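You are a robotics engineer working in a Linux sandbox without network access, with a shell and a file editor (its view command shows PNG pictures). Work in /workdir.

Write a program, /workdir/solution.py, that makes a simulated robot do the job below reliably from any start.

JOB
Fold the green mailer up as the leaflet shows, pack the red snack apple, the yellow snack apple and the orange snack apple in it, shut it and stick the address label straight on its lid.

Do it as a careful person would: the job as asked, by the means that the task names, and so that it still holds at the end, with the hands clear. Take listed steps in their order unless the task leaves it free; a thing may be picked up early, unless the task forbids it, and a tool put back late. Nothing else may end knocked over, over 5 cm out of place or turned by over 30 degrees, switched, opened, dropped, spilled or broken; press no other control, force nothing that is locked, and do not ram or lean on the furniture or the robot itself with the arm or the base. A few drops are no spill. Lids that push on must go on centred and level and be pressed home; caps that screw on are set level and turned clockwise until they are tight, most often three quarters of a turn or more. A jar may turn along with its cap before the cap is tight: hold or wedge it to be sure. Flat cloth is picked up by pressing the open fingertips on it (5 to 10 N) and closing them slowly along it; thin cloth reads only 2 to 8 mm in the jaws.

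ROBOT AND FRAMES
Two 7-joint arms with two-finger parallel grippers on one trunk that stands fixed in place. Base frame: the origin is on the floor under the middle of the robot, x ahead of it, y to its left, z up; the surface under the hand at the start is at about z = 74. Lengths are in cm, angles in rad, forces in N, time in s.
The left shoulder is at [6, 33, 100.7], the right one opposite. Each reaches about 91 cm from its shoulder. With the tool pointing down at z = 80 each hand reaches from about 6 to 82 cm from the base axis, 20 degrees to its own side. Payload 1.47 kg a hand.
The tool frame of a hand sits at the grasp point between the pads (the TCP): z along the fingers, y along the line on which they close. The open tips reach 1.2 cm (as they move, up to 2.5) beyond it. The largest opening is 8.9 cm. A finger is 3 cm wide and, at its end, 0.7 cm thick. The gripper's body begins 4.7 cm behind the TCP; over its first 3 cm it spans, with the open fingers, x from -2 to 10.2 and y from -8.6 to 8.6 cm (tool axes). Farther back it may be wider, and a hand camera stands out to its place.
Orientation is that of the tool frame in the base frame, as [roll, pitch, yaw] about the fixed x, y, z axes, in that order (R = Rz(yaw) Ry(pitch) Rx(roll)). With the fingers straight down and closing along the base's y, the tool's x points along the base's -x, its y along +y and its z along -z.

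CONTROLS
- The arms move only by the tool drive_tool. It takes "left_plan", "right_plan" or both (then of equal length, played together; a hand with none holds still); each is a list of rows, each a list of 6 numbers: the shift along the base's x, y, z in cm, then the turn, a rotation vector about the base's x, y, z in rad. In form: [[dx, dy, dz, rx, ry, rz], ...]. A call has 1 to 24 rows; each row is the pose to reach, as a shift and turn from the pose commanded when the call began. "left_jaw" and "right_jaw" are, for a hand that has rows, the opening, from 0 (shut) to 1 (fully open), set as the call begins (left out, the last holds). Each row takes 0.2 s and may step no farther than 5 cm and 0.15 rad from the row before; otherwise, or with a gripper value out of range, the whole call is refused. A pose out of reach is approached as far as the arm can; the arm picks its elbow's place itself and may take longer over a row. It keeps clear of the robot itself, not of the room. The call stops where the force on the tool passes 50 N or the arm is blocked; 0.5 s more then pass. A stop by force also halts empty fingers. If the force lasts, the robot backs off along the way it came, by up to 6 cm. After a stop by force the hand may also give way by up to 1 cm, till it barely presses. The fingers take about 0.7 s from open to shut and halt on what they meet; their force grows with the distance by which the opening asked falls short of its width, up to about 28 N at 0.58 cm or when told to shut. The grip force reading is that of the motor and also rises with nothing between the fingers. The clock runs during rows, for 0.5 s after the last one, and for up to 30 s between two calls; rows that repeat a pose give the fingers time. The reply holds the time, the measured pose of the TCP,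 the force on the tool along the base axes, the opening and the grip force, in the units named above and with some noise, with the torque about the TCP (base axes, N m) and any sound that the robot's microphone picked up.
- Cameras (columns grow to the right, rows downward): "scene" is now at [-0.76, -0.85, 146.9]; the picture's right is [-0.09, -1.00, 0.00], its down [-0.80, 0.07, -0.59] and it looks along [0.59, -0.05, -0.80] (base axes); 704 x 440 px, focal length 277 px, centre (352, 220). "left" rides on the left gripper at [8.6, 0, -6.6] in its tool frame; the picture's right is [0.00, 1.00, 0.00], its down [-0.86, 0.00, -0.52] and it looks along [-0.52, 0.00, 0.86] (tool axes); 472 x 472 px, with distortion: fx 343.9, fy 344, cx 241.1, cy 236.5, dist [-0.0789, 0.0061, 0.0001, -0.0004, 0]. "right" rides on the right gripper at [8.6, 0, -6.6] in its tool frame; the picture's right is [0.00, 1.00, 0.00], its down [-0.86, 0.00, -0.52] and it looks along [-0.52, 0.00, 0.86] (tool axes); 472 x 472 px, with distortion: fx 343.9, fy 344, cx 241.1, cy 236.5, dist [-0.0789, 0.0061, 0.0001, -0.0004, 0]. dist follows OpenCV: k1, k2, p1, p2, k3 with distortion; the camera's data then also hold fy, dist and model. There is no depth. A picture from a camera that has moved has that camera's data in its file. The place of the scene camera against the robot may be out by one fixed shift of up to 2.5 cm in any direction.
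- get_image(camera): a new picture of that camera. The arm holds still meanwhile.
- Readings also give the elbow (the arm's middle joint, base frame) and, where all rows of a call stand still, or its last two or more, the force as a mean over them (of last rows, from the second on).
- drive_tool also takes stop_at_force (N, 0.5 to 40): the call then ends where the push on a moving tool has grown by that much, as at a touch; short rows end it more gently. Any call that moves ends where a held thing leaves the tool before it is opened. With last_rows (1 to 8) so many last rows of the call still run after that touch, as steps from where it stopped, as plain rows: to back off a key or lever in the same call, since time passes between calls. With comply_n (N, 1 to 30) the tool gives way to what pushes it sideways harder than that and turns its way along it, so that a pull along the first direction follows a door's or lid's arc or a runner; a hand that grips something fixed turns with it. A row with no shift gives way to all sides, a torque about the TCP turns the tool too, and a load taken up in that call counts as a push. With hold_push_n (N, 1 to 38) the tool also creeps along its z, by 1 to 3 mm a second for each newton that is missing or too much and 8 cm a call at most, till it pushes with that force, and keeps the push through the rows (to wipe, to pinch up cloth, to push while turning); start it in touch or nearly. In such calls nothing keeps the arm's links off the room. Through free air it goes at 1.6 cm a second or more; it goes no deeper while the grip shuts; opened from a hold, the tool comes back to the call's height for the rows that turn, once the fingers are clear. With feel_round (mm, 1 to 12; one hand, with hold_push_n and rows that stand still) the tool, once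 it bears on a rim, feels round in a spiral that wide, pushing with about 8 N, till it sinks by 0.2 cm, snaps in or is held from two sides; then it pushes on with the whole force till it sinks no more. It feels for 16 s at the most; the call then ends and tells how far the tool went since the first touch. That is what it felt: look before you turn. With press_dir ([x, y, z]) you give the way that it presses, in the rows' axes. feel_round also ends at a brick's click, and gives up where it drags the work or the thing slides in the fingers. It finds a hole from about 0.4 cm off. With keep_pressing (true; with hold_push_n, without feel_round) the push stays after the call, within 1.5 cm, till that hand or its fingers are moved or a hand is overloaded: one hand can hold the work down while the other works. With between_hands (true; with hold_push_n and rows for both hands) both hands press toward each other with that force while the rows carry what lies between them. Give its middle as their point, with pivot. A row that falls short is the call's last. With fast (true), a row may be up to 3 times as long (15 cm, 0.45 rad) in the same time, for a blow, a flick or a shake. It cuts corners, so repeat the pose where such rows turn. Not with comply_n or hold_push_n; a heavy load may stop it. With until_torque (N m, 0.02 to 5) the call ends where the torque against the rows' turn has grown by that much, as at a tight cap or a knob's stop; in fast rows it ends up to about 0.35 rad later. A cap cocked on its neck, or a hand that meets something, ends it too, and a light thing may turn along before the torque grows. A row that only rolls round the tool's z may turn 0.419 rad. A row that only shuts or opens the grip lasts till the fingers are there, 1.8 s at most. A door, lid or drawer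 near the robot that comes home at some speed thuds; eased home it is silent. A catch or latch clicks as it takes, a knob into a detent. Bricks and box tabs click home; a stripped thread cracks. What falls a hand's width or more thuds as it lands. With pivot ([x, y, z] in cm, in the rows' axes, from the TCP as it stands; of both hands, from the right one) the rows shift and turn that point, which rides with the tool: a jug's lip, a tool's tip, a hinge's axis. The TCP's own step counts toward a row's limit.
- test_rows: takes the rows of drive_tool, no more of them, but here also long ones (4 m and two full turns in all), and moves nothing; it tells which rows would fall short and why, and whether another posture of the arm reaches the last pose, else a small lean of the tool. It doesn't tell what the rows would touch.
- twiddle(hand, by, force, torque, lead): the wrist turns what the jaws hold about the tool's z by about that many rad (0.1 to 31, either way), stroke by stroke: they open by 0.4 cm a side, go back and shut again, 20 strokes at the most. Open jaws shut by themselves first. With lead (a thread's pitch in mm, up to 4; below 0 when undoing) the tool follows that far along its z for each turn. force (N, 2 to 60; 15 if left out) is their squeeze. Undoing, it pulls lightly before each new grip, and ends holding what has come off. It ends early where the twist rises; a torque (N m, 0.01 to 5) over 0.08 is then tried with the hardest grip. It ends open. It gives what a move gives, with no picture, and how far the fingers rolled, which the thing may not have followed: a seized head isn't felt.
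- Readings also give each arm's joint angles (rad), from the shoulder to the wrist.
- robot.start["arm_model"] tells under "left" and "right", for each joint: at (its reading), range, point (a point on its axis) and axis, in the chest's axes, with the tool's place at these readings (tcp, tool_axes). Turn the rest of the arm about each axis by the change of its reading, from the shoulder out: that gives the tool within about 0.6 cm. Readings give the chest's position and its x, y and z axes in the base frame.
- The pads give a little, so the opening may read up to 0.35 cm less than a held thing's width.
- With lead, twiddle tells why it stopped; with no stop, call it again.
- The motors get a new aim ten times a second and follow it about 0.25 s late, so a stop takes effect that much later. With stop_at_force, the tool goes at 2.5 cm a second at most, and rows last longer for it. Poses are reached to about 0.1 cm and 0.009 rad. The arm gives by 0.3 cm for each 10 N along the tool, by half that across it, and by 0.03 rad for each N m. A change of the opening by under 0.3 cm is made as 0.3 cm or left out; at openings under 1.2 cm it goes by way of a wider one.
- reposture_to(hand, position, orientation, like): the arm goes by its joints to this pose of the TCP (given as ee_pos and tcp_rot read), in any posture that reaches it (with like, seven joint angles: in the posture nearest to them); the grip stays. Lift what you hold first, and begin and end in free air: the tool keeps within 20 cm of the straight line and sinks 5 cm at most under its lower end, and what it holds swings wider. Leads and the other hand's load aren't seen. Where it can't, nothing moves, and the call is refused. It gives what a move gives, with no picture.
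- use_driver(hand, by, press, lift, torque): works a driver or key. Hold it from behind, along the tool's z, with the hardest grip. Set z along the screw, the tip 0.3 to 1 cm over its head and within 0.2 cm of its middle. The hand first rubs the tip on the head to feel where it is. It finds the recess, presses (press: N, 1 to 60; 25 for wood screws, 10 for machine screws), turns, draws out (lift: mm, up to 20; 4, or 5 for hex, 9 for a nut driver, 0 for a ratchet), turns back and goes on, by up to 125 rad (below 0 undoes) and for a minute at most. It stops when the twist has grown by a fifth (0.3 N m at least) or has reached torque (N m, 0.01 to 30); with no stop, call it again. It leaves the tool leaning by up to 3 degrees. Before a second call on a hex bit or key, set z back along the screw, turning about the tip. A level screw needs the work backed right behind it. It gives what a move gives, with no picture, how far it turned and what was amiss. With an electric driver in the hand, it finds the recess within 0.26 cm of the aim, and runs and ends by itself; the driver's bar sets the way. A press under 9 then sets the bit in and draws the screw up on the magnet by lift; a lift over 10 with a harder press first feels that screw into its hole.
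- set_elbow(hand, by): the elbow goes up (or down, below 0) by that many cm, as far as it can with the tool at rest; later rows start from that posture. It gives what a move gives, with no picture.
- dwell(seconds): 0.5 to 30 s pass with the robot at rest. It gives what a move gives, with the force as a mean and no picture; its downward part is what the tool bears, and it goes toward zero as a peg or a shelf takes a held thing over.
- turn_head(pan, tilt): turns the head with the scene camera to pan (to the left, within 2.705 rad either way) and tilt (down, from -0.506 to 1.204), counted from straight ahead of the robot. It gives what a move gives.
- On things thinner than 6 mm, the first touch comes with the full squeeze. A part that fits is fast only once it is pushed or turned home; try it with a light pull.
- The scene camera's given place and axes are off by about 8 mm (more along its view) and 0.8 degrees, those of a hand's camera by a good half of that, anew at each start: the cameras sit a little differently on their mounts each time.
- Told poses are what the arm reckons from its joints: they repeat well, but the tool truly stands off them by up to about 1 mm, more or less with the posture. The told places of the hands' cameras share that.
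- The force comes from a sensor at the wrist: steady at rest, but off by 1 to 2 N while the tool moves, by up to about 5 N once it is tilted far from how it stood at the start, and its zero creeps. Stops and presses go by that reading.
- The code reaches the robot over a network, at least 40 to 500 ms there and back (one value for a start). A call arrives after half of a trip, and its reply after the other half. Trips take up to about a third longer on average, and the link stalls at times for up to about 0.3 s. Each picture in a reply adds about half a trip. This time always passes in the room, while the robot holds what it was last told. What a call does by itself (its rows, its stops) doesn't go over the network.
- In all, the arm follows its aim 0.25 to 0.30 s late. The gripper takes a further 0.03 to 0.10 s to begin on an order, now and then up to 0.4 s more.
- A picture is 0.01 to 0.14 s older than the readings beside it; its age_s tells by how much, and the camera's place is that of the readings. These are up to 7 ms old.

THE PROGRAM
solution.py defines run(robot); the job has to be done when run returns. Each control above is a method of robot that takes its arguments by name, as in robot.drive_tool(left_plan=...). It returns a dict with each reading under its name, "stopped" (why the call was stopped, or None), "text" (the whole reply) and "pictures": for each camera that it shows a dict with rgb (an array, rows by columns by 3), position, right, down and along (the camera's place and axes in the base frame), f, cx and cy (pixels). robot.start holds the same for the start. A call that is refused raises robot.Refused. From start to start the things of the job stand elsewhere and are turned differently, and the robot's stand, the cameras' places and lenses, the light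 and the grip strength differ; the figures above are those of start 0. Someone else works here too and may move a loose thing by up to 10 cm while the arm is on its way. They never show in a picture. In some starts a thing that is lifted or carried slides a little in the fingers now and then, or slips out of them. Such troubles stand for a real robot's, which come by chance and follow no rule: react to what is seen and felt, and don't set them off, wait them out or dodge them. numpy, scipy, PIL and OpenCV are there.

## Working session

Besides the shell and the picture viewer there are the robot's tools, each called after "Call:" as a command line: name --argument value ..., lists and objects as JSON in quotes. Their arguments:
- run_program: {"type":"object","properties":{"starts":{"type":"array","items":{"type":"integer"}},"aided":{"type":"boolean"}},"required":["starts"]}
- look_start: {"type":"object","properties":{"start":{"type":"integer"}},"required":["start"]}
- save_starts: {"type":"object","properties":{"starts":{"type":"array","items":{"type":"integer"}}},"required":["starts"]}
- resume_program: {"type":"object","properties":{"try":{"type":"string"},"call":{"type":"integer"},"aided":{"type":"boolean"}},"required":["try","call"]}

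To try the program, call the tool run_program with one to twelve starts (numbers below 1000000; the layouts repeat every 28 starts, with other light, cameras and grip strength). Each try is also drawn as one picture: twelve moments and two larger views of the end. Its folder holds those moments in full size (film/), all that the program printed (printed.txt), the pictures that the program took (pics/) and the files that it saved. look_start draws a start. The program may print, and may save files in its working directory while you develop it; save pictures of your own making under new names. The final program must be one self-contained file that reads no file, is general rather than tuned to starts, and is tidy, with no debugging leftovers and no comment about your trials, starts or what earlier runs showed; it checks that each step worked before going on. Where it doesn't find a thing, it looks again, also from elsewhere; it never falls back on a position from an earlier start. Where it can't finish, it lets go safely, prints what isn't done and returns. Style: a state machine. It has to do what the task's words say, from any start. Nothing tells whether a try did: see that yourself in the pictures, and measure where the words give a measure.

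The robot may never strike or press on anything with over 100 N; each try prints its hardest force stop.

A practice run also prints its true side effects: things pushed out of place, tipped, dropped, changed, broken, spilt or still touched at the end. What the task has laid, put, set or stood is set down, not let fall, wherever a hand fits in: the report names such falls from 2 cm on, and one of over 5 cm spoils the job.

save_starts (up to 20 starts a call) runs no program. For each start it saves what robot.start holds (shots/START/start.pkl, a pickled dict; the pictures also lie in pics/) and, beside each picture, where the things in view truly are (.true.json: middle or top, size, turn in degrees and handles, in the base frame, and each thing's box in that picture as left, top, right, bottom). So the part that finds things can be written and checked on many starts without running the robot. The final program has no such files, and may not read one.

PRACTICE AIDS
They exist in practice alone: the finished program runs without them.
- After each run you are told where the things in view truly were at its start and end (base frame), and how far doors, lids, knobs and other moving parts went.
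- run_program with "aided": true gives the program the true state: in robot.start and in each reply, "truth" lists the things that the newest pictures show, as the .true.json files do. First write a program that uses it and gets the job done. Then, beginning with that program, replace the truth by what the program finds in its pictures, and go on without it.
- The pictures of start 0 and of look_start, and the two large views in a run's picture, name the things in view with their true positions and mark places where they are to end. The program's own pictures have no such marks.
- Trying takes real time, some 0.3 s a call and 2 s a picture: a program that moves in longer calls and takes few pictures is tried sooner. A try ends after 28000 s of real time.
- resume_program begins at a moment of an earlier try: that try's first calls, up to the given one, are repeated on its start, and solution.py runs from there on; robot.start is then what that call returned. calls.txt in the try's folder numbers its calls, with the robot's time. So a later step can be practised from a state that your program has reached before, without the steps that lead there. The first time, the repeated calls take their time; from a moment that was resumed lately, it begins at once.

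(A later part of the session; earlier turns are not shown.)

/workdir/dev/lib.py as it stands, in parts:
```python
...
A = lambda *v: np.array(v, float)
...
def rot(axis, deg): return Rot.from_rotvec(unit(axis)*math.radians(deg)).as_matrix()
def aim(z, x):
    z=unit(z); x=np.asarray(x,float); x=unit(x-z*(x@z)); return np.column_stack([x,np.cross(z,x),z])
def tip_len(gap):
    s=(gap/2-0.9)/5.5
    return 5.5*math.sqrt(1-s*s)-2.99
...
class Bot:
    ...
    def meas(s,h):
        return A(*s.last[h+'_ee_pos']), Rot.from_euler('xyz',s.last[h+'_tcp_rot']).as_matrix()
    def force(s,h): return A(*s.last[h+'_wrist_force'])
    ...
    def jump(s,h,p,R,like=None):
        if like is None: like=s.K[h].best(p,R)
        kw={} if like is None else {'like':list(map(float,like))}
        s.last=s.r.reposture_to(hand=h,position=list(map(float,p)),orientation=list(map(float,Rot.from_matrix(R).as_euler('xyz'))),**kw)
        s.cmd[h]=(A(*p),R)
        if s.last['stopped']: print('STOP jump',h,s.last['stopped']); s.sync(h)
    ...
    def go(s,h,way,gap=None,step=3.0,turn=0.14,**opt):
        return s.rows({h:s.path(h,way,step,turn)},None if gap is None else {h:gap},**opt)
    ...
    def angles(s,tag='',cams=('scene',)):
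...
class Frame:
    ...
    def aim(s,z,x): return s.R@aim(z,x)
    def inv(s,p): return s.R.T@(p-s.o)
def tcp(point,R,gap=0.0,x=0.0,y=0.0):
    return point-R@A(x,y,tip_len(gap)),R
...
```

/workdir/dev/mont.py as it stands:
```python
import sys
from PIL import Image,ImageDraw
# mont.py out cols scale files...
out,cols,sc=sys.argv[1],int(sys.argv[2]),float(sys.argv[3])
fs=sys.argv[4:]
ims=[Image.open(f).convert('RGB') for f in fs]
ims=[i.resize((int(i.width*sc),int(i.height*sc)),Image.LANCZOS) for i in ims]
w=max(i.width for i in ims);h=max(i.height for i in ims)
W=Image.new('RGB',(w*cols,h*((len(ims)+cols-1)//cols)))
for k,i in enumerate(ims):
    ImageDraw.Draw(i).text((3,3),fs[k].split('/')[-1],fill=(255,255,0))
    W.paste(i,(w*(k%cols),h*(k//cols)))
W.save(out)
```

```bash
cd /workdir; ls; wc -l dev/*.py
```

```text
dev
pics
runs
shots
solution.py
start0
   20 dev/e1.py
   35 dev/e10.py
   28 dev/e2.py
   24 dev/e3.py
   32 dev/e4.py
   41 dev/e5.py
   33 dev/e6.py
   41 dev/e7.py
   29 dev/e8.py
   12 dev/e9.py
   18 dev/geo.py
  117 dev/lib.py
   13 dev/mont.py
   20 dev/r1.py
   15 dev/summ.py
   15 dev/vis.py
  493 total
```

```bash
cd /workdir; cat dev/lib.py; cat dev/e7.py; cat dev/e10.py
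```

```text
import math, time
import numpy as np
from scipy.spatial.transform import Rotation as Rot
np.set_printoptions(precision=2, suppress=True, linewidth=160)
A = lambda *v: np.array(v, float)
def unit(v): v=np.asarray(v,float); return v/np.linalg.norm(v)
def rot(axis, deg): return Rot.from_rotvec(unit(axis)*math.radians(deg)).as_matrix()
def aim(z, x):
    z=unit(z); x=np.asarray(x,float); x=unit(x-z*(x@z)); return np.column_stack([x,np.cross(z,x),z])
def tip_len(gap):
    s=(gap/2-0.9)/5.5
    return 5.5*math.sqrt(1-s*s)-2.99
OPEN=8.89
class Bot:
    def __init__(s, robot):
        s.r=robot; s.last=robot.start; s.cmd={}; s.gap={}; s.truth={}
        for h in ('left','right'):
            s.cmd[h]=s.meas(h); s.gap[h]=s.last[h+'_finger_gap']
        s.note(robot.start); s.K={h:Kin(m,A(0,0,100.7)) for h,m in MODEL.items()}
    def note(s,rep):
        for t in rep.get('truth',[]) or []:
            s.truth[t['name']]=t
    def meas(s,h):
        return A(*s.last[h+'_ee_pos']), Rot.from_euler('xyz',s.last[h+'_tcp_rot']).as_matrix()
    def force(s,h): return A(*s.last[h+'_wrist_force'])
    def sync(s,h): s.cmd[h]=s.meas(h)
    def jump(s,h,p,R,like=None):
        if like is None: like=s.K[h].best(p,R)
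        kw={} if like is None else {'like':list(map(float,like))}
        s.last=s.r.reposture_to(hand=h,position=list(map(float,p)),orientation=list(map(float,Rot.from_matrix(R).as_euler('xyz'))),**kw)
        s.cmd[h]=(A(*p),R)
        if s.last['stopped']: print('STOP jump',h,s.last['stopped']); s.sync(h)
    def rows(s,plans,gaps=None,**opt):
        n=max(len(v) for v in plans.values())
        plans={h:list(v)+[v[-1]]*(n-len(v)) for h,v in plans.items()}
        for i in range(0,n,24):
            kw=dict(opt)
            for h,v in plans.items():
                p0,R0=s.cmd[h]
                kw[h+'_plan']=[[float(c) for c in list(p-p0)+list(Rot.from_matrix(R@R0.T).as_rotvec())] for p,R in v[i:i+24]]
                if gaps and h in gaps and i==0:
                    kw[h+'_jaw']=float(min(1,max(0,gaps[h]/OPEN))); s.gap[h]=gaps[h]
            s.last=s.r.drive_tool(**kw); s.note(s.last)
            for h,v in plans.items():
                s.cmd[h]=v[i:i+24][-1]
                if s.last['stopped'] or 'hold_push_n' in opt or 'comply_n' in opt: s.sync(h)
            if s.last['stopped']:
                if 'stop_at_force' not in opt: print('STOP',s.last['stopped'])
                break
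        return s.last['stopped']
    def path(s,h,way,step=3.0,turn=0.14):
        out=[]; p0,R0=s.cmd[h]
        for p,R in way:
            R=R0 if R is None else R
            rv=Rot.from_matrix(R@R0.T).as_rotvec()
            n=max(1,math.ceil(max(np.linalg.norm(p-p0)/step,np.linalg.norm(rv)/turn)-1e-6))
            out+=[(p0+(p-p0)*k/n,Rot.from_rotvec(rv*k/n).as_matrix()@R0) for k in range(1,n+1)]
            p0,R0=p,R
        return out
    def go(s,h,way,gap=None,step=3.0,turn=0.14,**opt):
        return s.rows({h:s.path(h,way,step,turn)},None if gap is None else {h:gap},**opt)
    def shift(s,h,d,**k): return s.go(h,[(s.cmd[h][0]+A(*d),None)],**k)
    def jaw(s,h,gap,n=1): return s.rows({h:[s.cmd[h]]*n},{h:gap})
    def pic(s,c):
        rep=s.r.get_image(camera=c); s.note(rep); s.seen=rep.get('truth',[]); return rep['pictures'][c]
    def say(s,tag,h):
        p,R=s.meas(h)
        print(f"{tag} t={s.last['time']} {h} p={p} err={p-s.cmd[h][0]} F={s.force(h)} M={s.last[h+'_moment']} gap={s.last[h+'_finger_gap']} stop={s.last['stopped']}")
    def angles(s,tag='',cams=('scene',)):
        d={}
        for c in cams:
            s.pic(c)
            for t in s.seen:
                if 'now' in t: d[t['name'][13:]]=t['now']
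                if t['name']=='green mailer': d['M']=(t['centre'],t['yaw'],t['tilt'])
        print('ANG',tag,{k:v for k,v in d.items() if v!=0})
        return d
class Frame:
    def __init__(s,x,y,yaw):
        s.o=A(x,y,74.0); s.R=rot([0,0,1],yaw)
    def p(s,*v): return s.o+s.R@A(*v)
    def d(s,*v): return s.R@A(*v)
    def aim(s,z,x): return s.R@aim(z,x)
    def inv(s,p): return s.R.T@(p-s.o)
def tcp(point,R,gap=0.0,x=0.0,y=0.0):
    return point-R@A(x,y,tip_len(gap)),R
class Kin:
    def __init__(s,model,chest):
        s.at=A(*model['at']); s.lim=np.array(model['range']); s.pt=np.array(model['point'])+chest
        s.ax=np.array([unit(a) for a in model['axis']]); s.p0=A(*model['tcp'])+chest; s.R0=np.array(model['tool_axes']).T
    def fk(s,q):
        R=np.eye(3); t=np.zeros(3); pts=[]; axs=[]
        Rs=Rot.from_rotvec(s.ax*(q-s.at)[:,None]).as_matrix()
        for i in range(7):
            pts.append(R@s.pt[i]+t); axs.append(R@s.ax[i])
            t=t+R@(s.pt[i]-Rs[i]@s.pt[i]); R=R@Rs[i]
        return R@s.p0+t,R@s.R0,np.array(pts),np.array(axs)
    def ik(s,p,R,q,pull=0.3,n=60):
        q=q.copy()
        for it in range(n):
            p1,R1,pts,axs=s.fk(q)
            e=np.r_[(p-p1)/30,Rot.from_matrix(R@R1.T).as_rotvec()]
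            J=np.r_[np.cross(axs,p1-pts).T/30,axs.T]
            Jp=J.T@np.linalg.inv(J@J.T+1e-3*np.eye(6))
            g=np.zeros(7); g[2]=-q[2]
            dq=Jp@e+(pull if it<n-8 else 0)*(g-Jp@(J@g))
            q=np.clip(q+dq/max(1,np.abs(dq).max()/0.4),s.lim[:,0]+0.03,s.lim[:,1]-0.03)
        return q,np.linalg.norm(e)
    def best(s,p,R):
        d=p-s.pt[0]; head=math.atan2(d[1],d[0])*s.ax[0][2]; out=[]
        for q5,q6 in ((0,1.3),(1.5,1.0),(-1.5,1.0),(0,-0.7)):
            for q7 in (-2,0,2):
                q,e=s.ik(p,R,A(head,0.3,0,1.5,q5,q6,q7),n=30)
                if e<3e-3: out.append((abs(q[2])+0.4*abs(q[4])+3*max(0,abs(q[6])-2.4),q))
        return min(out,key=lambda t:t[0])[1] if out else None
def kins(st): return {h:Kin(st['arm_model'][h],A(0,0,100.7)) for h in ('left','right')}
MODEL={'left': {'at': [0.48433, -0.04451, 0.06877, 1.93574, 0.00367, 1.25035, -2.5871], 'range': [[-3.05433, 3.05433], [-2.02458, 2.05949], [-3.05433, 3.05433], [-0.05236, 3.15905], [-3.05433, 3.05433], [-1.65806, 3.10669], [-3.05433, 3.05433]], 'point': [[6.0, 33.0, 0.0], [6.0, 33.0, 0.0], [4.85, 33.61, 29.27], [9.31, 30.85, 29.5], [39.05, 12.5, 26.07], [39.05, 12.5, 26.07], [45.52, 8.51, 16.37]], 'axis': [[0.0, 0.0, -1.0], [0.4657, 0.885, 0.0], [0.0394, -0.0207, -0.999], [0.5254, 0.8509, 0.0031], [-0.808, 0.4978, 0.3151], [0.5244, 0.8515, -0.0005], [0.0003, 0.0004, 1.0]], 'slides': [False, False, False, False, False, False, False], 'tcp': [45.51, 8.51, 1.39], 'tool_axes': [[-1.0, -0.0025, 0.0003], [-0.0025, 1.0, -0.0004], [-0.0003, -0.0004, -1.0]]}, 'right': {'at': [1.31545, -0.69726, -0.75224, 2.17835, -0.45623, 1.51774, -2.42479], 'range': [[-3.05433, 3.05433], [-2.02458, 2.05949], [-3.05433, 3.05433], [-0.05236, 3.15905], [-3.05433, 3.05433], [-1.65806, 3.10669], [-3.05433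, 3.05433]], 'point': [[6.0, -33.0, 0.0], [6.0, -33.0, 0.0], [1.25, -51.2, 22.46], [5.46, -49.27, 24.92], [33.72, -29.06, 30.07], [33.72, -29.06, 30.07], [39.45, -24.06, 20.37]], 'axis': [[0.0, 0.0, 1.0], [-0.9676, 0.2525, 0.0], [-0.1621, -0.6213, 0.7666], [-0.5743, 0.6912, 0.4387], [0.7514, 0.6577, -0.0527], [-0.6587, 0.7524, -0.0014], [0.0012, -0.0008, -1.0]], 'slides': [False, False, False, False, False, False, False], 'tcp': [39.47, -24.07, 5.39], 'tool_axes': [[-1.0, -0.0023, -0.0012], [-0.0023, 1.0, -0.0008], [0.0012, -0.0008, -1.0]]}}
def mframe(b,yaw=None,cam='scene'):
    d=b.angles('pose',(cam,)); m=b.truth['green mailer']
    return Frame(m['centre'][0],m['centre'][1],m['yaw'])
def run(robot):
    b=Bot(robot)
    F=Frame(48.4,3.6,-105)
    G=Frame(40.5,3,-90)
    b.jump('left',*tcp(F.p(0,3,14),F.aim([0,0,-1],[0,1,0]),OPEN))
    b.go('left',[tcp(F.p(0,3,1.0),F.aim([0,0,-1],[0,1,0]),OPEN)])
    b.shift('left',[0,0,-1.0],step=0.15,stop_at_force=3)
    b.shift('left',[0,0,-0.4],step=0.2); b.say('press','left')
    z=b.cmd['left'][0][2]-74
    b.go('left',[(G.p(0,3,z),G.aim([0,0,-1],[0,1,0]))],step=1,turn=0.05); b.say('dragged','left')
    b.shift('left',[0,0,3]); b.sync('left')
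    F=mframe(b,cam='left')
    RL=F.aim([0.6,0,-0.8],[0.8,0,0.6])
    b.go('left',[tcp(F.p(-3,0,3),RL),tcp(F.p(-3,-1,1.8),RL)],gap=0)
    b.shift('left',[0,0,-1.0],step=0.15,stop_at_force=3); b.say('touch','left')
    R=F.R@rot([1,0,0],35)@aim([0,0,-1],[1,0,0])
    sy=-1 if (R[:,1]@F.d(0,1,0))>0 else 1
    g=4.5
    P=lambda y,z:tcp(F.p(6,y,z),R,g,y=sy*g/2)
    def where(tag):
        p,R=b.meas('right'); print(tag,'pad',F.inv(p+R@A(0,sy*g/2,tip_len(g))),'F',F.R.T@b.force('right'),'L',F.inv(b.meas('left')[0]),F.R.T@b.force('left'),b.last['stopped'] and b.last['stopped'][:30])
    b.jump('right',*P(-15,14))
    b.go('right',[P(-15,-1.0)],gap=g)
    b.sync('left'); b.shift('left',[0,0,-0.7],step=0.3); where('press')
    def Q(th,s=1.5):
        t=math.radians(th); d=A(-math.cos(t),math.sin(t)); n=A(-math.sin(t),-math.cos(t))
        e=A(-5.9,0.13)+6.9*d+0.13*n; ph=math.radians(55)
        return P(*(e-s*(A(-math.cos(ph),math.sin(ph)) if th<55 else d)))
    b.go('right',[Q(0)],step=1)
    prev=0
    for th in (30,60,90,105,120):
        b.go('right',[Q(t) for t in range(prev,th+1,5)],step=1); where(th)
        b.angles(th,('right',))
        if th==30: prev=30; continue
        b.go('right',[Q(t) for t in range(th,th-41,-10)],step=1); prev=th-40
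        b.angles('back',('right',))
    robot.dwell(seconds=10)
    b.angles('later',('right',))
def mframe(b,cam='scene'):
    d=b.angles('pose',(cam,)); m=b.truth['green mailer']
    return Frame(m['centre'][0],m['centre'][1],m['yaw'])
def run(robot):
    b=Bot(robot)
    F=Frame(45.3,3.5,-90)
    def Q(th,r=3.6,g=0.3):
        t=math.radians(th); d=A(0,-math.cos(t),math.sin(t))
        return tcp(F.p(*(A(4,-5.9,0.15)+r*d)),F.aim(-d,[1,0,0]),g)
    b.go('right',[Q(67,9),Q(67)],gap=3)
    b.jaw('right',0)
    b.go('right',[Q(t) for t in range(67,123,5)]); b.say('120','right')
    robot.dwell(seconds=25)
    b.go('right',[Q(t) for t in range(122,73,-6)]); b.jaw('right',6)
    b.go('right',[Q(74,12)])
    F=mframe(b,'right')
    RL=F.aim([0.64,0,-0.77],[0,1,0])
    b.jump('left',*tcp(F.p(-4,0,14),RL))
    b.go('left',[tcp(F.p(-4,0,1.4),RL)])
    b.shift('left',[0,0,-1.0],step=0.15,stop_at_force=3)
    R=F.aim([0,0,-1],[1,0,0])
    def P(x,z,tilt=0):
        R=F.R@rot([0,1,0],tilt)@aim([0,0,-1],[1,0,0])
        return tcp(F.p(x,0,z),R,0,x=-1.5)
    def where(tag):
        p,R=b.meas('right'); print(tag,F.inv(p+R@A(-1.5,0,tip_len(0))),'F',F.R.T@b.force('right'),'L',F.R.T@b.force('left'),b.last['stopped'] and b.last['stopped'][:30],[l for l in b.last['text'].split('\n') if 'sound' in l or 'click' in l])
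    b.go('right',[P(20,15),P(25.3,3,-2),P(25.3,0.5,-2)],gap=0)
    b.shift('right',[0,0,-0.8],step=0.1,stop_at_force=2); where('table')
    b.sync('left'); b.shift('left',[0,0,-0.6],step=0.3); where('press')
    b.go('right',[P(24.05,0.0,-2)],step=0.5); where('edge')
    arc=lambda th,r:P(10.33+r*math.cos(math.radians(th)),r*math.sin(math.radians(th)),-2)
    b.rows({'right':[arc(t,13.72-0.006*t) for t in (3,8,14,21,28,35,42,50)]}); where('up')
    b.angles('up',('right',))
    b.shift('right',F.d(6,0,0)); 
    b.angles('rel',('right',))
```

View /workdir/start0/pics/000_scene.png

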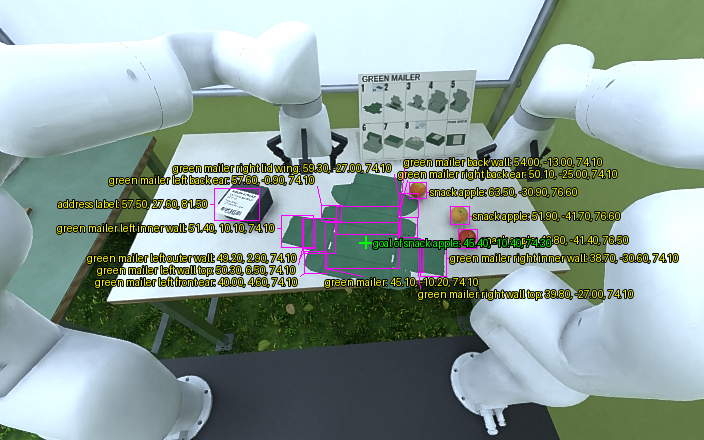

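```bash
cd /workdir; ls runs pics; cat dev/summ.py; python3 dev/summ.py; cat dev/vis.py dev/last.sh; ls runs/015_start7/pics
```

```text
pics:

runs:
003_start0
004_start7
005_start7
006_start7
007_start7
008_start7
009_start7
010_start7
011_start7
012_start7
013_start7
014_start7
015_start7
016_start7
import json,pickle,numpy as np
for s in range(28):
    T={}
    ap=[]
    for c in ('scene','left','right'):
        d=json.load(open(f'shots/{s}/pics/000_{c}.true.json'))
        for t in d['things']:
            if t['name']=='snack apple':
                if t['centre'] not in [a['centre'] for a in ap]: ap.append(t)
            else: T[t['name']]=t
    st=pickle.load(open(f'shots/{s}/start.pkl','rb'))
    m=T.get('green mailer'); l=T.get('address label')
    print(s,'M',m and (m['centre'],m['size'],m['yaw']),'L',l and (l['centre'],l['size'],l['yaw'],l['tilt']))
    print('    A',[(a['centre'],a['size'][:3]) for a in ap], [k for k in T if 'mailer' not in k and 'label' not in k])
    print('    hands',st['left_ee_pos'],st['right_ee_pos'],st['head pan, tilt'],st['chest position'])
0 M ([45.1, -10.2, 74.1], [20.6, 11.8, 0.3], -107.0) L ([57.5, 27.6, 81.5], [10.0, 10.0, 0.0], -112.0, 0)
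    A [([42.8, -41.4, 76.5], [5.2, 5.2, 5.0]), ([51.9, -41.7, 76.6], [5.3, 5.5, 5.2]), ([63.5, -30.9, 76.6], [5.3, 5.6, 5.3])] []
    hands [49.69, 2.61, 102.49] [48.12, -44.08, 98.8] [-0.089, 0.934] [-0.01, -0.01, 100.71]
1 M ([55.0, -10.7, 74.1], [20.6, 11.8, 0.3], -100.0) L ([62.0, 31.3, 81.5], [10.0, 10.0, 0.0], -116.0, 0)
    A [([42.9, -32.6, 76.5], [5.2, 5.2, 5.0]), ([57.2, -40.8, 76.6], [5.3, 5.5, 5.2]), ([78.2, -30.3, 76.6], [5.3, 5.6, 5.3])] []
    hands [39.13, 3.26, 106.9] [49.57, -35.94, 97.8] [-0.023, 0.888] [-0.01, -0.01, 100.7]
2 M ([46.7, 5.4, 74.1], [20.6, 11.8, 0.3], -102.0) L ([55.3, 37.2, 81.5], [10.0, 10.0, 0.0], -70.0, 0)
    A [([56.3, -20.4, 76.5], [5.2, 5.2, 5.0]), ([39.7, -33.9, 76.6], [5.3, 5.5, 5.2]), ([66.0, -25.4, 76.6], [5.3, 5.6, 5.3])] []
    hands [43.9, 14.57, 102.81] [42.34, -18.72, 104.59] [-0.073, 0.923] [0.01, -0.02, 100.7]
3 M ([59.0, -9.3, 74.1], [20.6, 11.8, 0.3], 42.0) L ([47.7, 31.8, 81.5], [10.0, 10.0, 0.0], -108.0, 0)
    A [([55.5, -49.3, 76.5], [5.2, 5.2, 5.0]), ([48.0, -28.7, 76.6], [5.3, 5.5, 5.2]), ([55.7, -41.2, 76.6], [5.3, 5.6, 5.3])] []
    hands [38.34, 7.98, 107.24] [43.94, -40.93, 108.08] [0.021, 0.92] [0.0, 0.0, 100.69]
4 M ([56.2, -4.4, 74.1], [20.6, 11.8, 0.3], -103.0) L ([54.7, 29.1, 81.5], [10.0, 10.0, 0.0], -95.0, 0)
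    A [([45.7, -35.6, 76.5], [5.2, 5.2, 5.0]), ([65.3, -33.3, 76.6], [5.3, 5.5, 5.2]), ([77.6, -27.2, 76.6], [5.3, 5.6, 5.3])] []
    hands [38.58, 6.55, 108.37] [41.9, -33.65, 102.36] [-0.072, 0.85] [0.02, 0.01, 100.7]
5 M ([48.0, 0.6, 74.1], [20.6, 11.8, 0.3], -100.0) L ([64.3, 38.0, 81.5], [10.0, 10.0, 0.0], -124.0, 0)
    A [([61.3, -31.2, 76.5], [5.2, 5.2, 5.0]), ([60.8, -19.5, 76.6], [5.3, 5.5, 5.2]), ([39.1, -28.8, 76.6], [5.3, 5.6, 5.3])] []
    hands [36.58, 13.93, 108.45] [45.2, -22.67, 101.25] [0.024, 0.918] [0.01, 0.01, 100.69]
6 M ([50.9, -4.6, 74.1], [20.6, 11.8, 0.3], -65.0) L ([59.4, 23.1, 81.5], [10.0, 10.0, 0.0], -61.0, 0)
    A [([34.2, -29.7, 76.5], [5.2, 5.2, 5.0]), ([59.2, -39.6, 76.6], [5.3, 5.5, 5.2]), ([64.8, -28.1, 76.6], [5.3, 5.6, 5.3])] []
    hands [38.96, 3.9, 106.13] [42.67, -26.43, 105.19] [-0.045, 0.963] [-0.01, 0.0, 100.7]
7 M ([48.4, 3.6, 74.1], [20.6, 11.8, 0.3], -105.0) L ([60.8, 35.2, 81.5], [10.0, 10.0, 0.0], -94.0, 0)
    A [([48.2, -34.5, 76.5], [5.2, 5.2, 5.0]), ([62.7, -37.9, 76.6], [5.3, 5.5, 5.2]), ([61.9, -20.2, 76.6], [5.3, 5.6, 5.3])] []
    hands [45.51, 8.5, 102.08] [39.47, -24.05, 106.08] [0.08, 0.906] [0.0, -0.01, 100.7]
8 M ([50.8, 8.8, 74.1], [20.6, 11.8, 0.3], -95.0) L ([67.6, 39.3, 81.5], [10.0, 10.0, 0.0], -124.0, 0)
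    A [([42.3, -13.4, 76.6], [5.2, 5.2, 5.0]), ([50.6, -23.7, 76.6], [5.3, 5.5, 5.2]), ([69.3, -23.0, 76.6], [5.3, 5.6, 5.3])] []
    hands [42.75, 17.66, 103.79] [43.26, -16.56, 104.53] [0.087, 0.897] [-0.0, -0.01, 100.71]
9 M ([54.5, 8.8, 74.1], [20.6, 11.8, 0.3], -102.0) L ([60.2, 43.2, 81.5], [10.0, 10.0, 0.0], -122.0, 0)
    A [([47.5, -33.2, 76.5], [5.2, 5.2, 5.0]), ([63.2, -27.5, 76.6], [5.3, 5.5, 5.2]), ([69.9, -16.4, 76.6], [5.3, 5.6, 5.3])] []
    hands [41.78, 19.91, 105.17] [41.14, -21.21, 105.22] [0.169, 0.925] [0.0, 0.0, 100.71]
10 M ([69.5, -5.5, 74.1], [20.6, 11.8, 0.3], 62.0) L ([48.1, 32.6, 81.5], [10.0, 10.0, 0.0], -81.0, 0)
    A [([49.8, -27.0, 76.5], [5.2, 5.2, 5.0]), ([44.2, -12.8, 76.6], [5.3, 5.5, 5.2]), ([61.6, -42.1, 76.6], [5.3, 5.6, 5.3])] []
    hands [44.25, 13.53, 105.54] [47.93, -26.67, 97.81] [-0.045, 0.888] [-0.01, -0.0, 100.7]
11 M ([53.1, -0.6, 74.1], [20.6, 11.8, 0.3], -66.0) L ([57.2, 27.8, 81.5], [10.0, 10.0, 0.0], -81.0, 0)
    A [([65.2, -32.6, 76.5], [5.2, 5.2, 5.0]), ([52.1, -40.2, 76.6], [5.3, 5.5, 5.2]), ([76.0, -28.3, 76.6], [5.3, 5.6, 5.3])] []
    hands [44.74, 11.8, 103.71] [44.82, -34.9, 102.46] [0.058, 0.703] [0.01, 0.01, 100.7]
12 M ([56.6, -8.4, 74.1], [20.6, 11.8, 0.3], -105.0) L ([65.0, 24.4, 81.5], [10.0, 10.0, 0.0], -65.0, 0)
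    A [([46.3, -42.3, 76.5], [5.2, 5.2, 5.0]), ([63.0, -45.3, 76.6], [5.3, 5.5, 5.2]), ([37.6, -35.2, 76.6], [5.3, 5.6, 5.3])] []
    hands [45.6, 7.89, 102.94] [49.65, -38.78, 107.65] [-0.047, 0.946] [-0.0, 0.02, 100.7]
13 M ([51.3, -2.9, 74.1], [20.6, 11.8, 0.3], -68.0) L ([56.7, 40.0, 81.5], [10.0, 10.0, 0.0], -63.0, 0)
    A [([42.5, -24.5, 76.5], [5.2, 5.2, 5.0]), ([71.4, -30.2, 76.6], [5.3, 5.5, 5.2]), ([72.8, -17.0, 76.6], [5.3, 5.6, 5.3])] []
    hands [44.78, 11.64, 98.67] [58.74, -30.01, 98.34] [0.131, 0.925] [0.0, -0.01, 100.7]
14 M ([50.5, -9.0, 74.1], [20.6, 11.8, 0.3], -92.0) L ([48.4, 23.8, 81.5], [10.0, 10.0, 0.0], -77.0, 0)
    A [([48.9, -54.8, 76.5], [5.2, 5.2, 5.0]), ([50.7, -44.4, 76.6], [5.3, 5.5, 5.2]), ([61.1, -47.5, 76.6], [5.3, 5.6, 5.3])] []
    hands [49.82, 0.38, 107.89] [44.06, -40.76, 106.69] [-0.216, 0.899] [-0.0, 0.01, 100.7]
15 M ([57.3, 5.6, 74.1], [20.6, 11.8, 0.3], -107.0) L ([59.8, 41.7, 81.5], [10.0, 10.0, 0.0], -102.0, 0)
    A [([54.0, -25.6, 76.5], [5.2, 5.2, 5.0]), ([74.8, -24.6, 76.6], [5.3, 5.5, 5.2]), ([82.1, -15.6, 76.6], [5.3, 5.6, 5.3])] []
    hands [46.1, 18.87, 98.69] [56.18, -19.52, 97.67] [0.124, 0.841] [0.01, -0.0, 100.71]
16 M ([53.4, -0.9, 74.1], [20.6, 11.8, 0.3], -107.0) L ([45.8, 29.1, 81.5], [10.0, 10.0, 0.0], -68.0, 0)
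    A [([44.3, -44.3, 76.5], [5.2, 5.2, 5.0]), ([58.2, -43.0, 76.6], [5.3, 5.5, 5.2]), ([60.1, -35.2, 76.6], [5.3, 5.6, 5.3])] []
    hands [38.93, 4.45, 107.54] [38.24, -26.08, 108.55] [-0.019, 0.953] [0.02, -0.02, 100.7]
17 M ([49.3, -7.3, 74.1], [20.6, 11.8, 0.3], -81.0) L ([50.2, 28.4, 81.5], [10.0, 10.0, 0.0], -124.0, 0)
    A [([37.4, -34.1, 76.5], [5.2, 5.2, 5.0]), ([58.0, -45.2, 76.6], [5.3, 5.5, 5.2]), ([67.7, -35.4, 76.6], [5.3, 5.6, 5.3])] []
    hands [52.5, 1.22, 101.97] [45.48, -45.12, 100.13] [-0.087, 0.899] [0.01, 0.01, 100.7]
18 M ([70.0, -12.4, 74.1], [20.6, 11.8, 0.3], 82.0) L ([41.8, 11.5, 81.5], [10.0, 10.0, 0.0], -102.0, 0)
    A [([37.6, -45.4, 76.5], [5.2, 5.2, 5.0]), ([54.7, -51.9, 76.6], [5.3, 5.5, 5.2]), ([52.5, -40.3, 76.6], [5.3, 5.6, 5.3])] []
    hands [46.25, -0.71, 98.58] [43.35, -36.17, 107.59] [-0.377, 0.953] [0.02, 0.02, 100.7]
19 M ([57.8, -2.2, 74.1], [20.6, 11.8, 0.3], -83.0) L ([56.0, 33.3, 81.5], [10.0, 10.0, 0.0], -73.0, 0)
    A [([47.4, -37.1, 76.5], [5.2, 5.2, 5.0]), ([60.3, -39.8, 76.6], [5.3, 5.5, 5.2]), ([67.5, -23.2, 76.6], [5.3, 5.6, 5.3])] []
    hands [38.34, 7.91, 108.22] [36.59, -28.34, 107.66] [-0.089, 0.855] [-0.01, -0.0, 100.7]
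20 M ([46.2, 8.8, 74.1], [20.6, 11.8, 0.3], -101.0) L ([37.2, 41.2, 81.5], [10.0, 10.0, 0.0], -70.0, 0)
    A [([36.9, -24.1, 76.5], [5.2, 5.2, 5.0]), ([50.2, -34.6, 76.6], [5.3, 5.5, 5.2]), ([60.2, -22.2, 76.6], [5.3, 5.6, 5.3])] []
    hands [42.26, 18.94, 101.59] [41.69, -20.16, 103.15] [0.145, 0.997] [0.01, 0.02, 100.7]
21 M ([44.4, -6.9, 74.1], [20.6, 11.8, 0.3], -81.0) L ([47.7, 37.4, 81.5], [10.0, 10.0, 0.0], -111.0, 0)
    A [([38.9, -33.6, 76.5], [5.2, 5.2, 5.0]), ([56.2, -36.6, 76.6], [5.3, 5.5, 5.2]), ([46.6, -32.9, 76.7], [5.3, 5.6, 5.3])] []
    hands [38.58, 6.72, 106.01] [44.34, -40.93, 108.56] [0.056, 0.974] [-0.01, 0.03, 100.71]
22 M ([40.6, 1.0, 74.1], [20.6, 11.8, 0.3], -107.0) L ([39.4, 36.9, 81.5], [10.0, 10.0, 0.0], -106.0, 0)
    A [([41.6, -29.5, 76.5], [5.2, 5.2, 5.0]), ([44.9, -41.6, 76.6], [5.3, 5.5, 5.2]), ([64.0, -26.2, 76.6], [5.3, 5.6, 5.3])] []
    hands [44.26, 13.76, 99.1] [45.48, -31.73, 101.26] [0.009, 0.953] [-0.01, 0.02, 100.7]
23 M ([51.6, 2.5, 74.1], [20.6, 11.8, 0.3], -115.0) L ([61.7, 35.0, 81.5], [10.0, 10.0, 0.0], -88.0, 0)
    A [([39.2, -26.7, 76.5], [5.2, 5.2, 5.0]), ([66.5, -38.1, 76.6], [5.3, 5.5, 5.2]), ([49.9, -41.9, 76.6], [5.3, 5.6, 5.3])] []
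    hands [38.15, 8.72, 106.06] [37.09, -27.71, 108.52] [-0.07, 0.911] [0.02, 0.01, 100.68]
24 M ([45.7, -2.2, 74.1], [20.6, 11.8, 0.3], -62.0) L ([44.1, 30.5, 81.5], [10.0, 10.0, 0.0], -75.0, 0)
    A [([33.9, -42.3, 76.5], [5.2, 5.2, 5.0]), ([45.1, -45.6, 76.6], [5.3, 5.5, 5.2]), ([59.6, -33.3, 76.6], [5.3, 5.6, 5.3])] []
    hands [46.28, 0.34, 99.83] [41.17, -39.61, 103.42] [-0.117, 0.944] [-0.01, -0.02, 100.71]
25 M ([48.9, -3.2, 74.1], [20.6, 11.8, 0.3], -55.0) L ([47.9, 37.5, 81.5], [10.0, 10.0, 0.0], -107.0, 0)
    A [([45.4, -44.1, 76.5], [5.2, 5.2, 5.0]), ([61.4, -28.0, 76.6], [5.3, 5.5, 5.2]), ([70.4, -27.5, 76.6], [5.3, 5.6, 5.3])] []
    hands [53.99, 15.43, 97.59] [47.27, -38.62, 106.63] [0.03, 0.915] [0.02, -0.01, 100.7]
26 M ([47.5, -12.9, 74.1], [20.6, 11.8, 0.3], -80.0) L ([66.7, 29.9, 81.5], [10.0, 10.0, 0.0], -107.0, 0)
    A [([43.6, -35.5, 76.5], [5.2, 5.2, 5.0]), ([54.1, -42.8, 76.6], [5.3, 5.5, 5.2]), ([71.3, -25.4, 76.7], [5.3, 5.6, 5.3])] []
    hands [38.28, 8.1, 106.23] [41.71, -31.19, 106.71] [-0.154, 0.892] [-0.01, -0.0, 100.71]
27 M ([55.3, -3.5, 74.1], [20.6, 11.8, 0.3], -82.0) L ([61.0, 36.3, 81.5], [10.0, 10.0, 0.0], -95.0, 0)
    A [([44.8, -29.6, 76.5], [5.2, 5.2, 5.0]), ([55.2, -37.3, 76.6], [5.3, 5.5, 5.2]), ([67.3, -28.5, 76.6], [5.3, 5.6, 5.3])] []
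    hands [38.23, 8.46, 107.6] [38.91, -25.05, 108.55] [0.023, 0.911] [-0.0, -0.02, 100.67]
import numpy as np, cv2, json, pickle
from PIL import Image
def load(png):
    d=json.load(open(png[:-4]+'.json')); d={k:(np.array(v) if isinstance(v,list) else v) for k,v in d.items()}
    d['rgb']=np.array(Image.open(png).convert('RGB')); return d
def project(c,P):
    Q=(np.asarray(P,float)-c['position'])@np.column_stack([c['right'],c['down'],c['along']])
    z=np.maximum(Q[...,2],1e-3); x=Q[...,0]/z; y=Q[...,1]/z
    if 'dist' in c:
        k1,k2,p1,p2,k3=c['dist']; r=np.minimum(x*x+y*y,2.5); g=1+r*(k1+r*(k2+r*k3))
        x,y=x*g+2*p1*x*y+p2*(r+2*x*x),y*g+p1*(r+2*y*y)+2*p2*x*y
    return np.stack([c['cx']+c['f']*x,c['cy']+c.get('fy',c['f'])*y],-1)
def rect(c,fn,us,vs):
    U,V=np.meshgrid(us,vs); uv=project(c,fn(U,V)).astype(np.float32)
    return cv2.remap(c['rgb'],uv[...,0]-0.5,uv[...,1]-0.5,cv2.INTER_LINEAR)
#!/bin/bash
# last.sh [cols scale] : montage of the last run's own pictures
cd /workdir; d=$(ls -d runs/* | tail -1); date +%T; echo $d
python3 dev/mont.py dev/m.png ${1:-4} ${2:-0.8} $(ls $d/pics/*.png | grep -v 000_ | tail -${3:-12})
000_left.json
000_left.png
000_right.json
000_right.png
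000_scene.json
000_scene.png
004_right.json
004_right.png
006_right.json
006_right.png
008_right.json
008_right.png
011_right.json
011_right.png
013_right.json
013_right.png
```

```bash
cd /workdir; cat > dev/e11.py <<'EOF'
UP=A(0,0,1)
def pry(b,h,F,H,d,L,cam,N=0.9,top=45,cams=None):
    H=A(*H,0); d=A(*d,0); a=np.cross(d,UP)
    def P(beta,g,r_out,dz):
        Rb=rot(a,beta); R=Rb@aim(-UP,cam)
        piv=H+d*(r_out-g-0.7)+UP*(0.3+dz)
        mid=piv+Rb@d*(g/2+0.7)
        return tcp(F.p(*mid),F.R@R,g)
    def where(tag):
        p,R=b.meas(h); g=b.last[h+'_finger_gap']; m=F.inv(p+R[:,2]*tip_len(g))-H; y=F.R.T@R[:,1]; y*=np.sign(y@d)
        o=m+y*g/2; i=m-y*g/2; f=F.R.T@b.force(h)
        print(f"{tag} out=({o@d:.2f},{o[2]:.2f}) in=({i@d:.2f},{i[2]:.2f}) g={g} grip={b.last[h+'_gripper_force']} F=({f@d:.1f},{f@a:.1f},{f[2]:.1f}) Ma={(F.R.T@A(*b.last[h+'_moment']))@a:.2f}",b.last['stopped'])
    g=8.6
    b.jump(h,*P(-2,g,L+0.4,12))
    b.go(h,[P(-2,g,L+0.4,0.8)],gap=g)
    b.go(h,[P(-2,g,L+0.4,-0.5)],step=0.12,stop_at_force=3); where('touch')
    g=8.0
    b.go(h,[P(-2,g,L,-0.35)],gap=g,step=0.3); where('near')
    g=7.6
    b.go(h,[P(-2,g,L-0.2,-N)],gap=g,step=0.3); where('squeeze')
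    for lo,hi in ((0,15),(15,30),(30,top)):
        g-=0.3
        b.go(h,[P(t,g,L-0.3-0.004*t,-N) for t in np.linspace(lo,hi,4)],gap=g); where(hi)
        b.angles(hi,(h,))
    b.go(h,[P(top,8.6,L+0.6,1.5),P(0,8.6,L+0.6,10)],gap=8.6)
    b.angles('rel',(h,))
def run(robot):
    b=Bot(robot)
    F=Frame(48.4,3.6,-105)
    b.go('left',[(A(45,30,105),None)])
    pry(b,'right',F,(17.9,0),(1,0),6.65,A(0,-1,0) if 0 else A(0,1,0))
    pry(b,'right',F,(4,-5.9),(0,-1),6.9,A(1,0,0) if 0 else A(-1,0,0))
    b.go('right',[(A(45,-30,105),None)])
    pry(b,'left',F,(0,24.27),(0,1),6.33,A(1,0,0))
EOF
cat dev/lib.py dev/e11.py > solution.py
```

```text
(no output)
```

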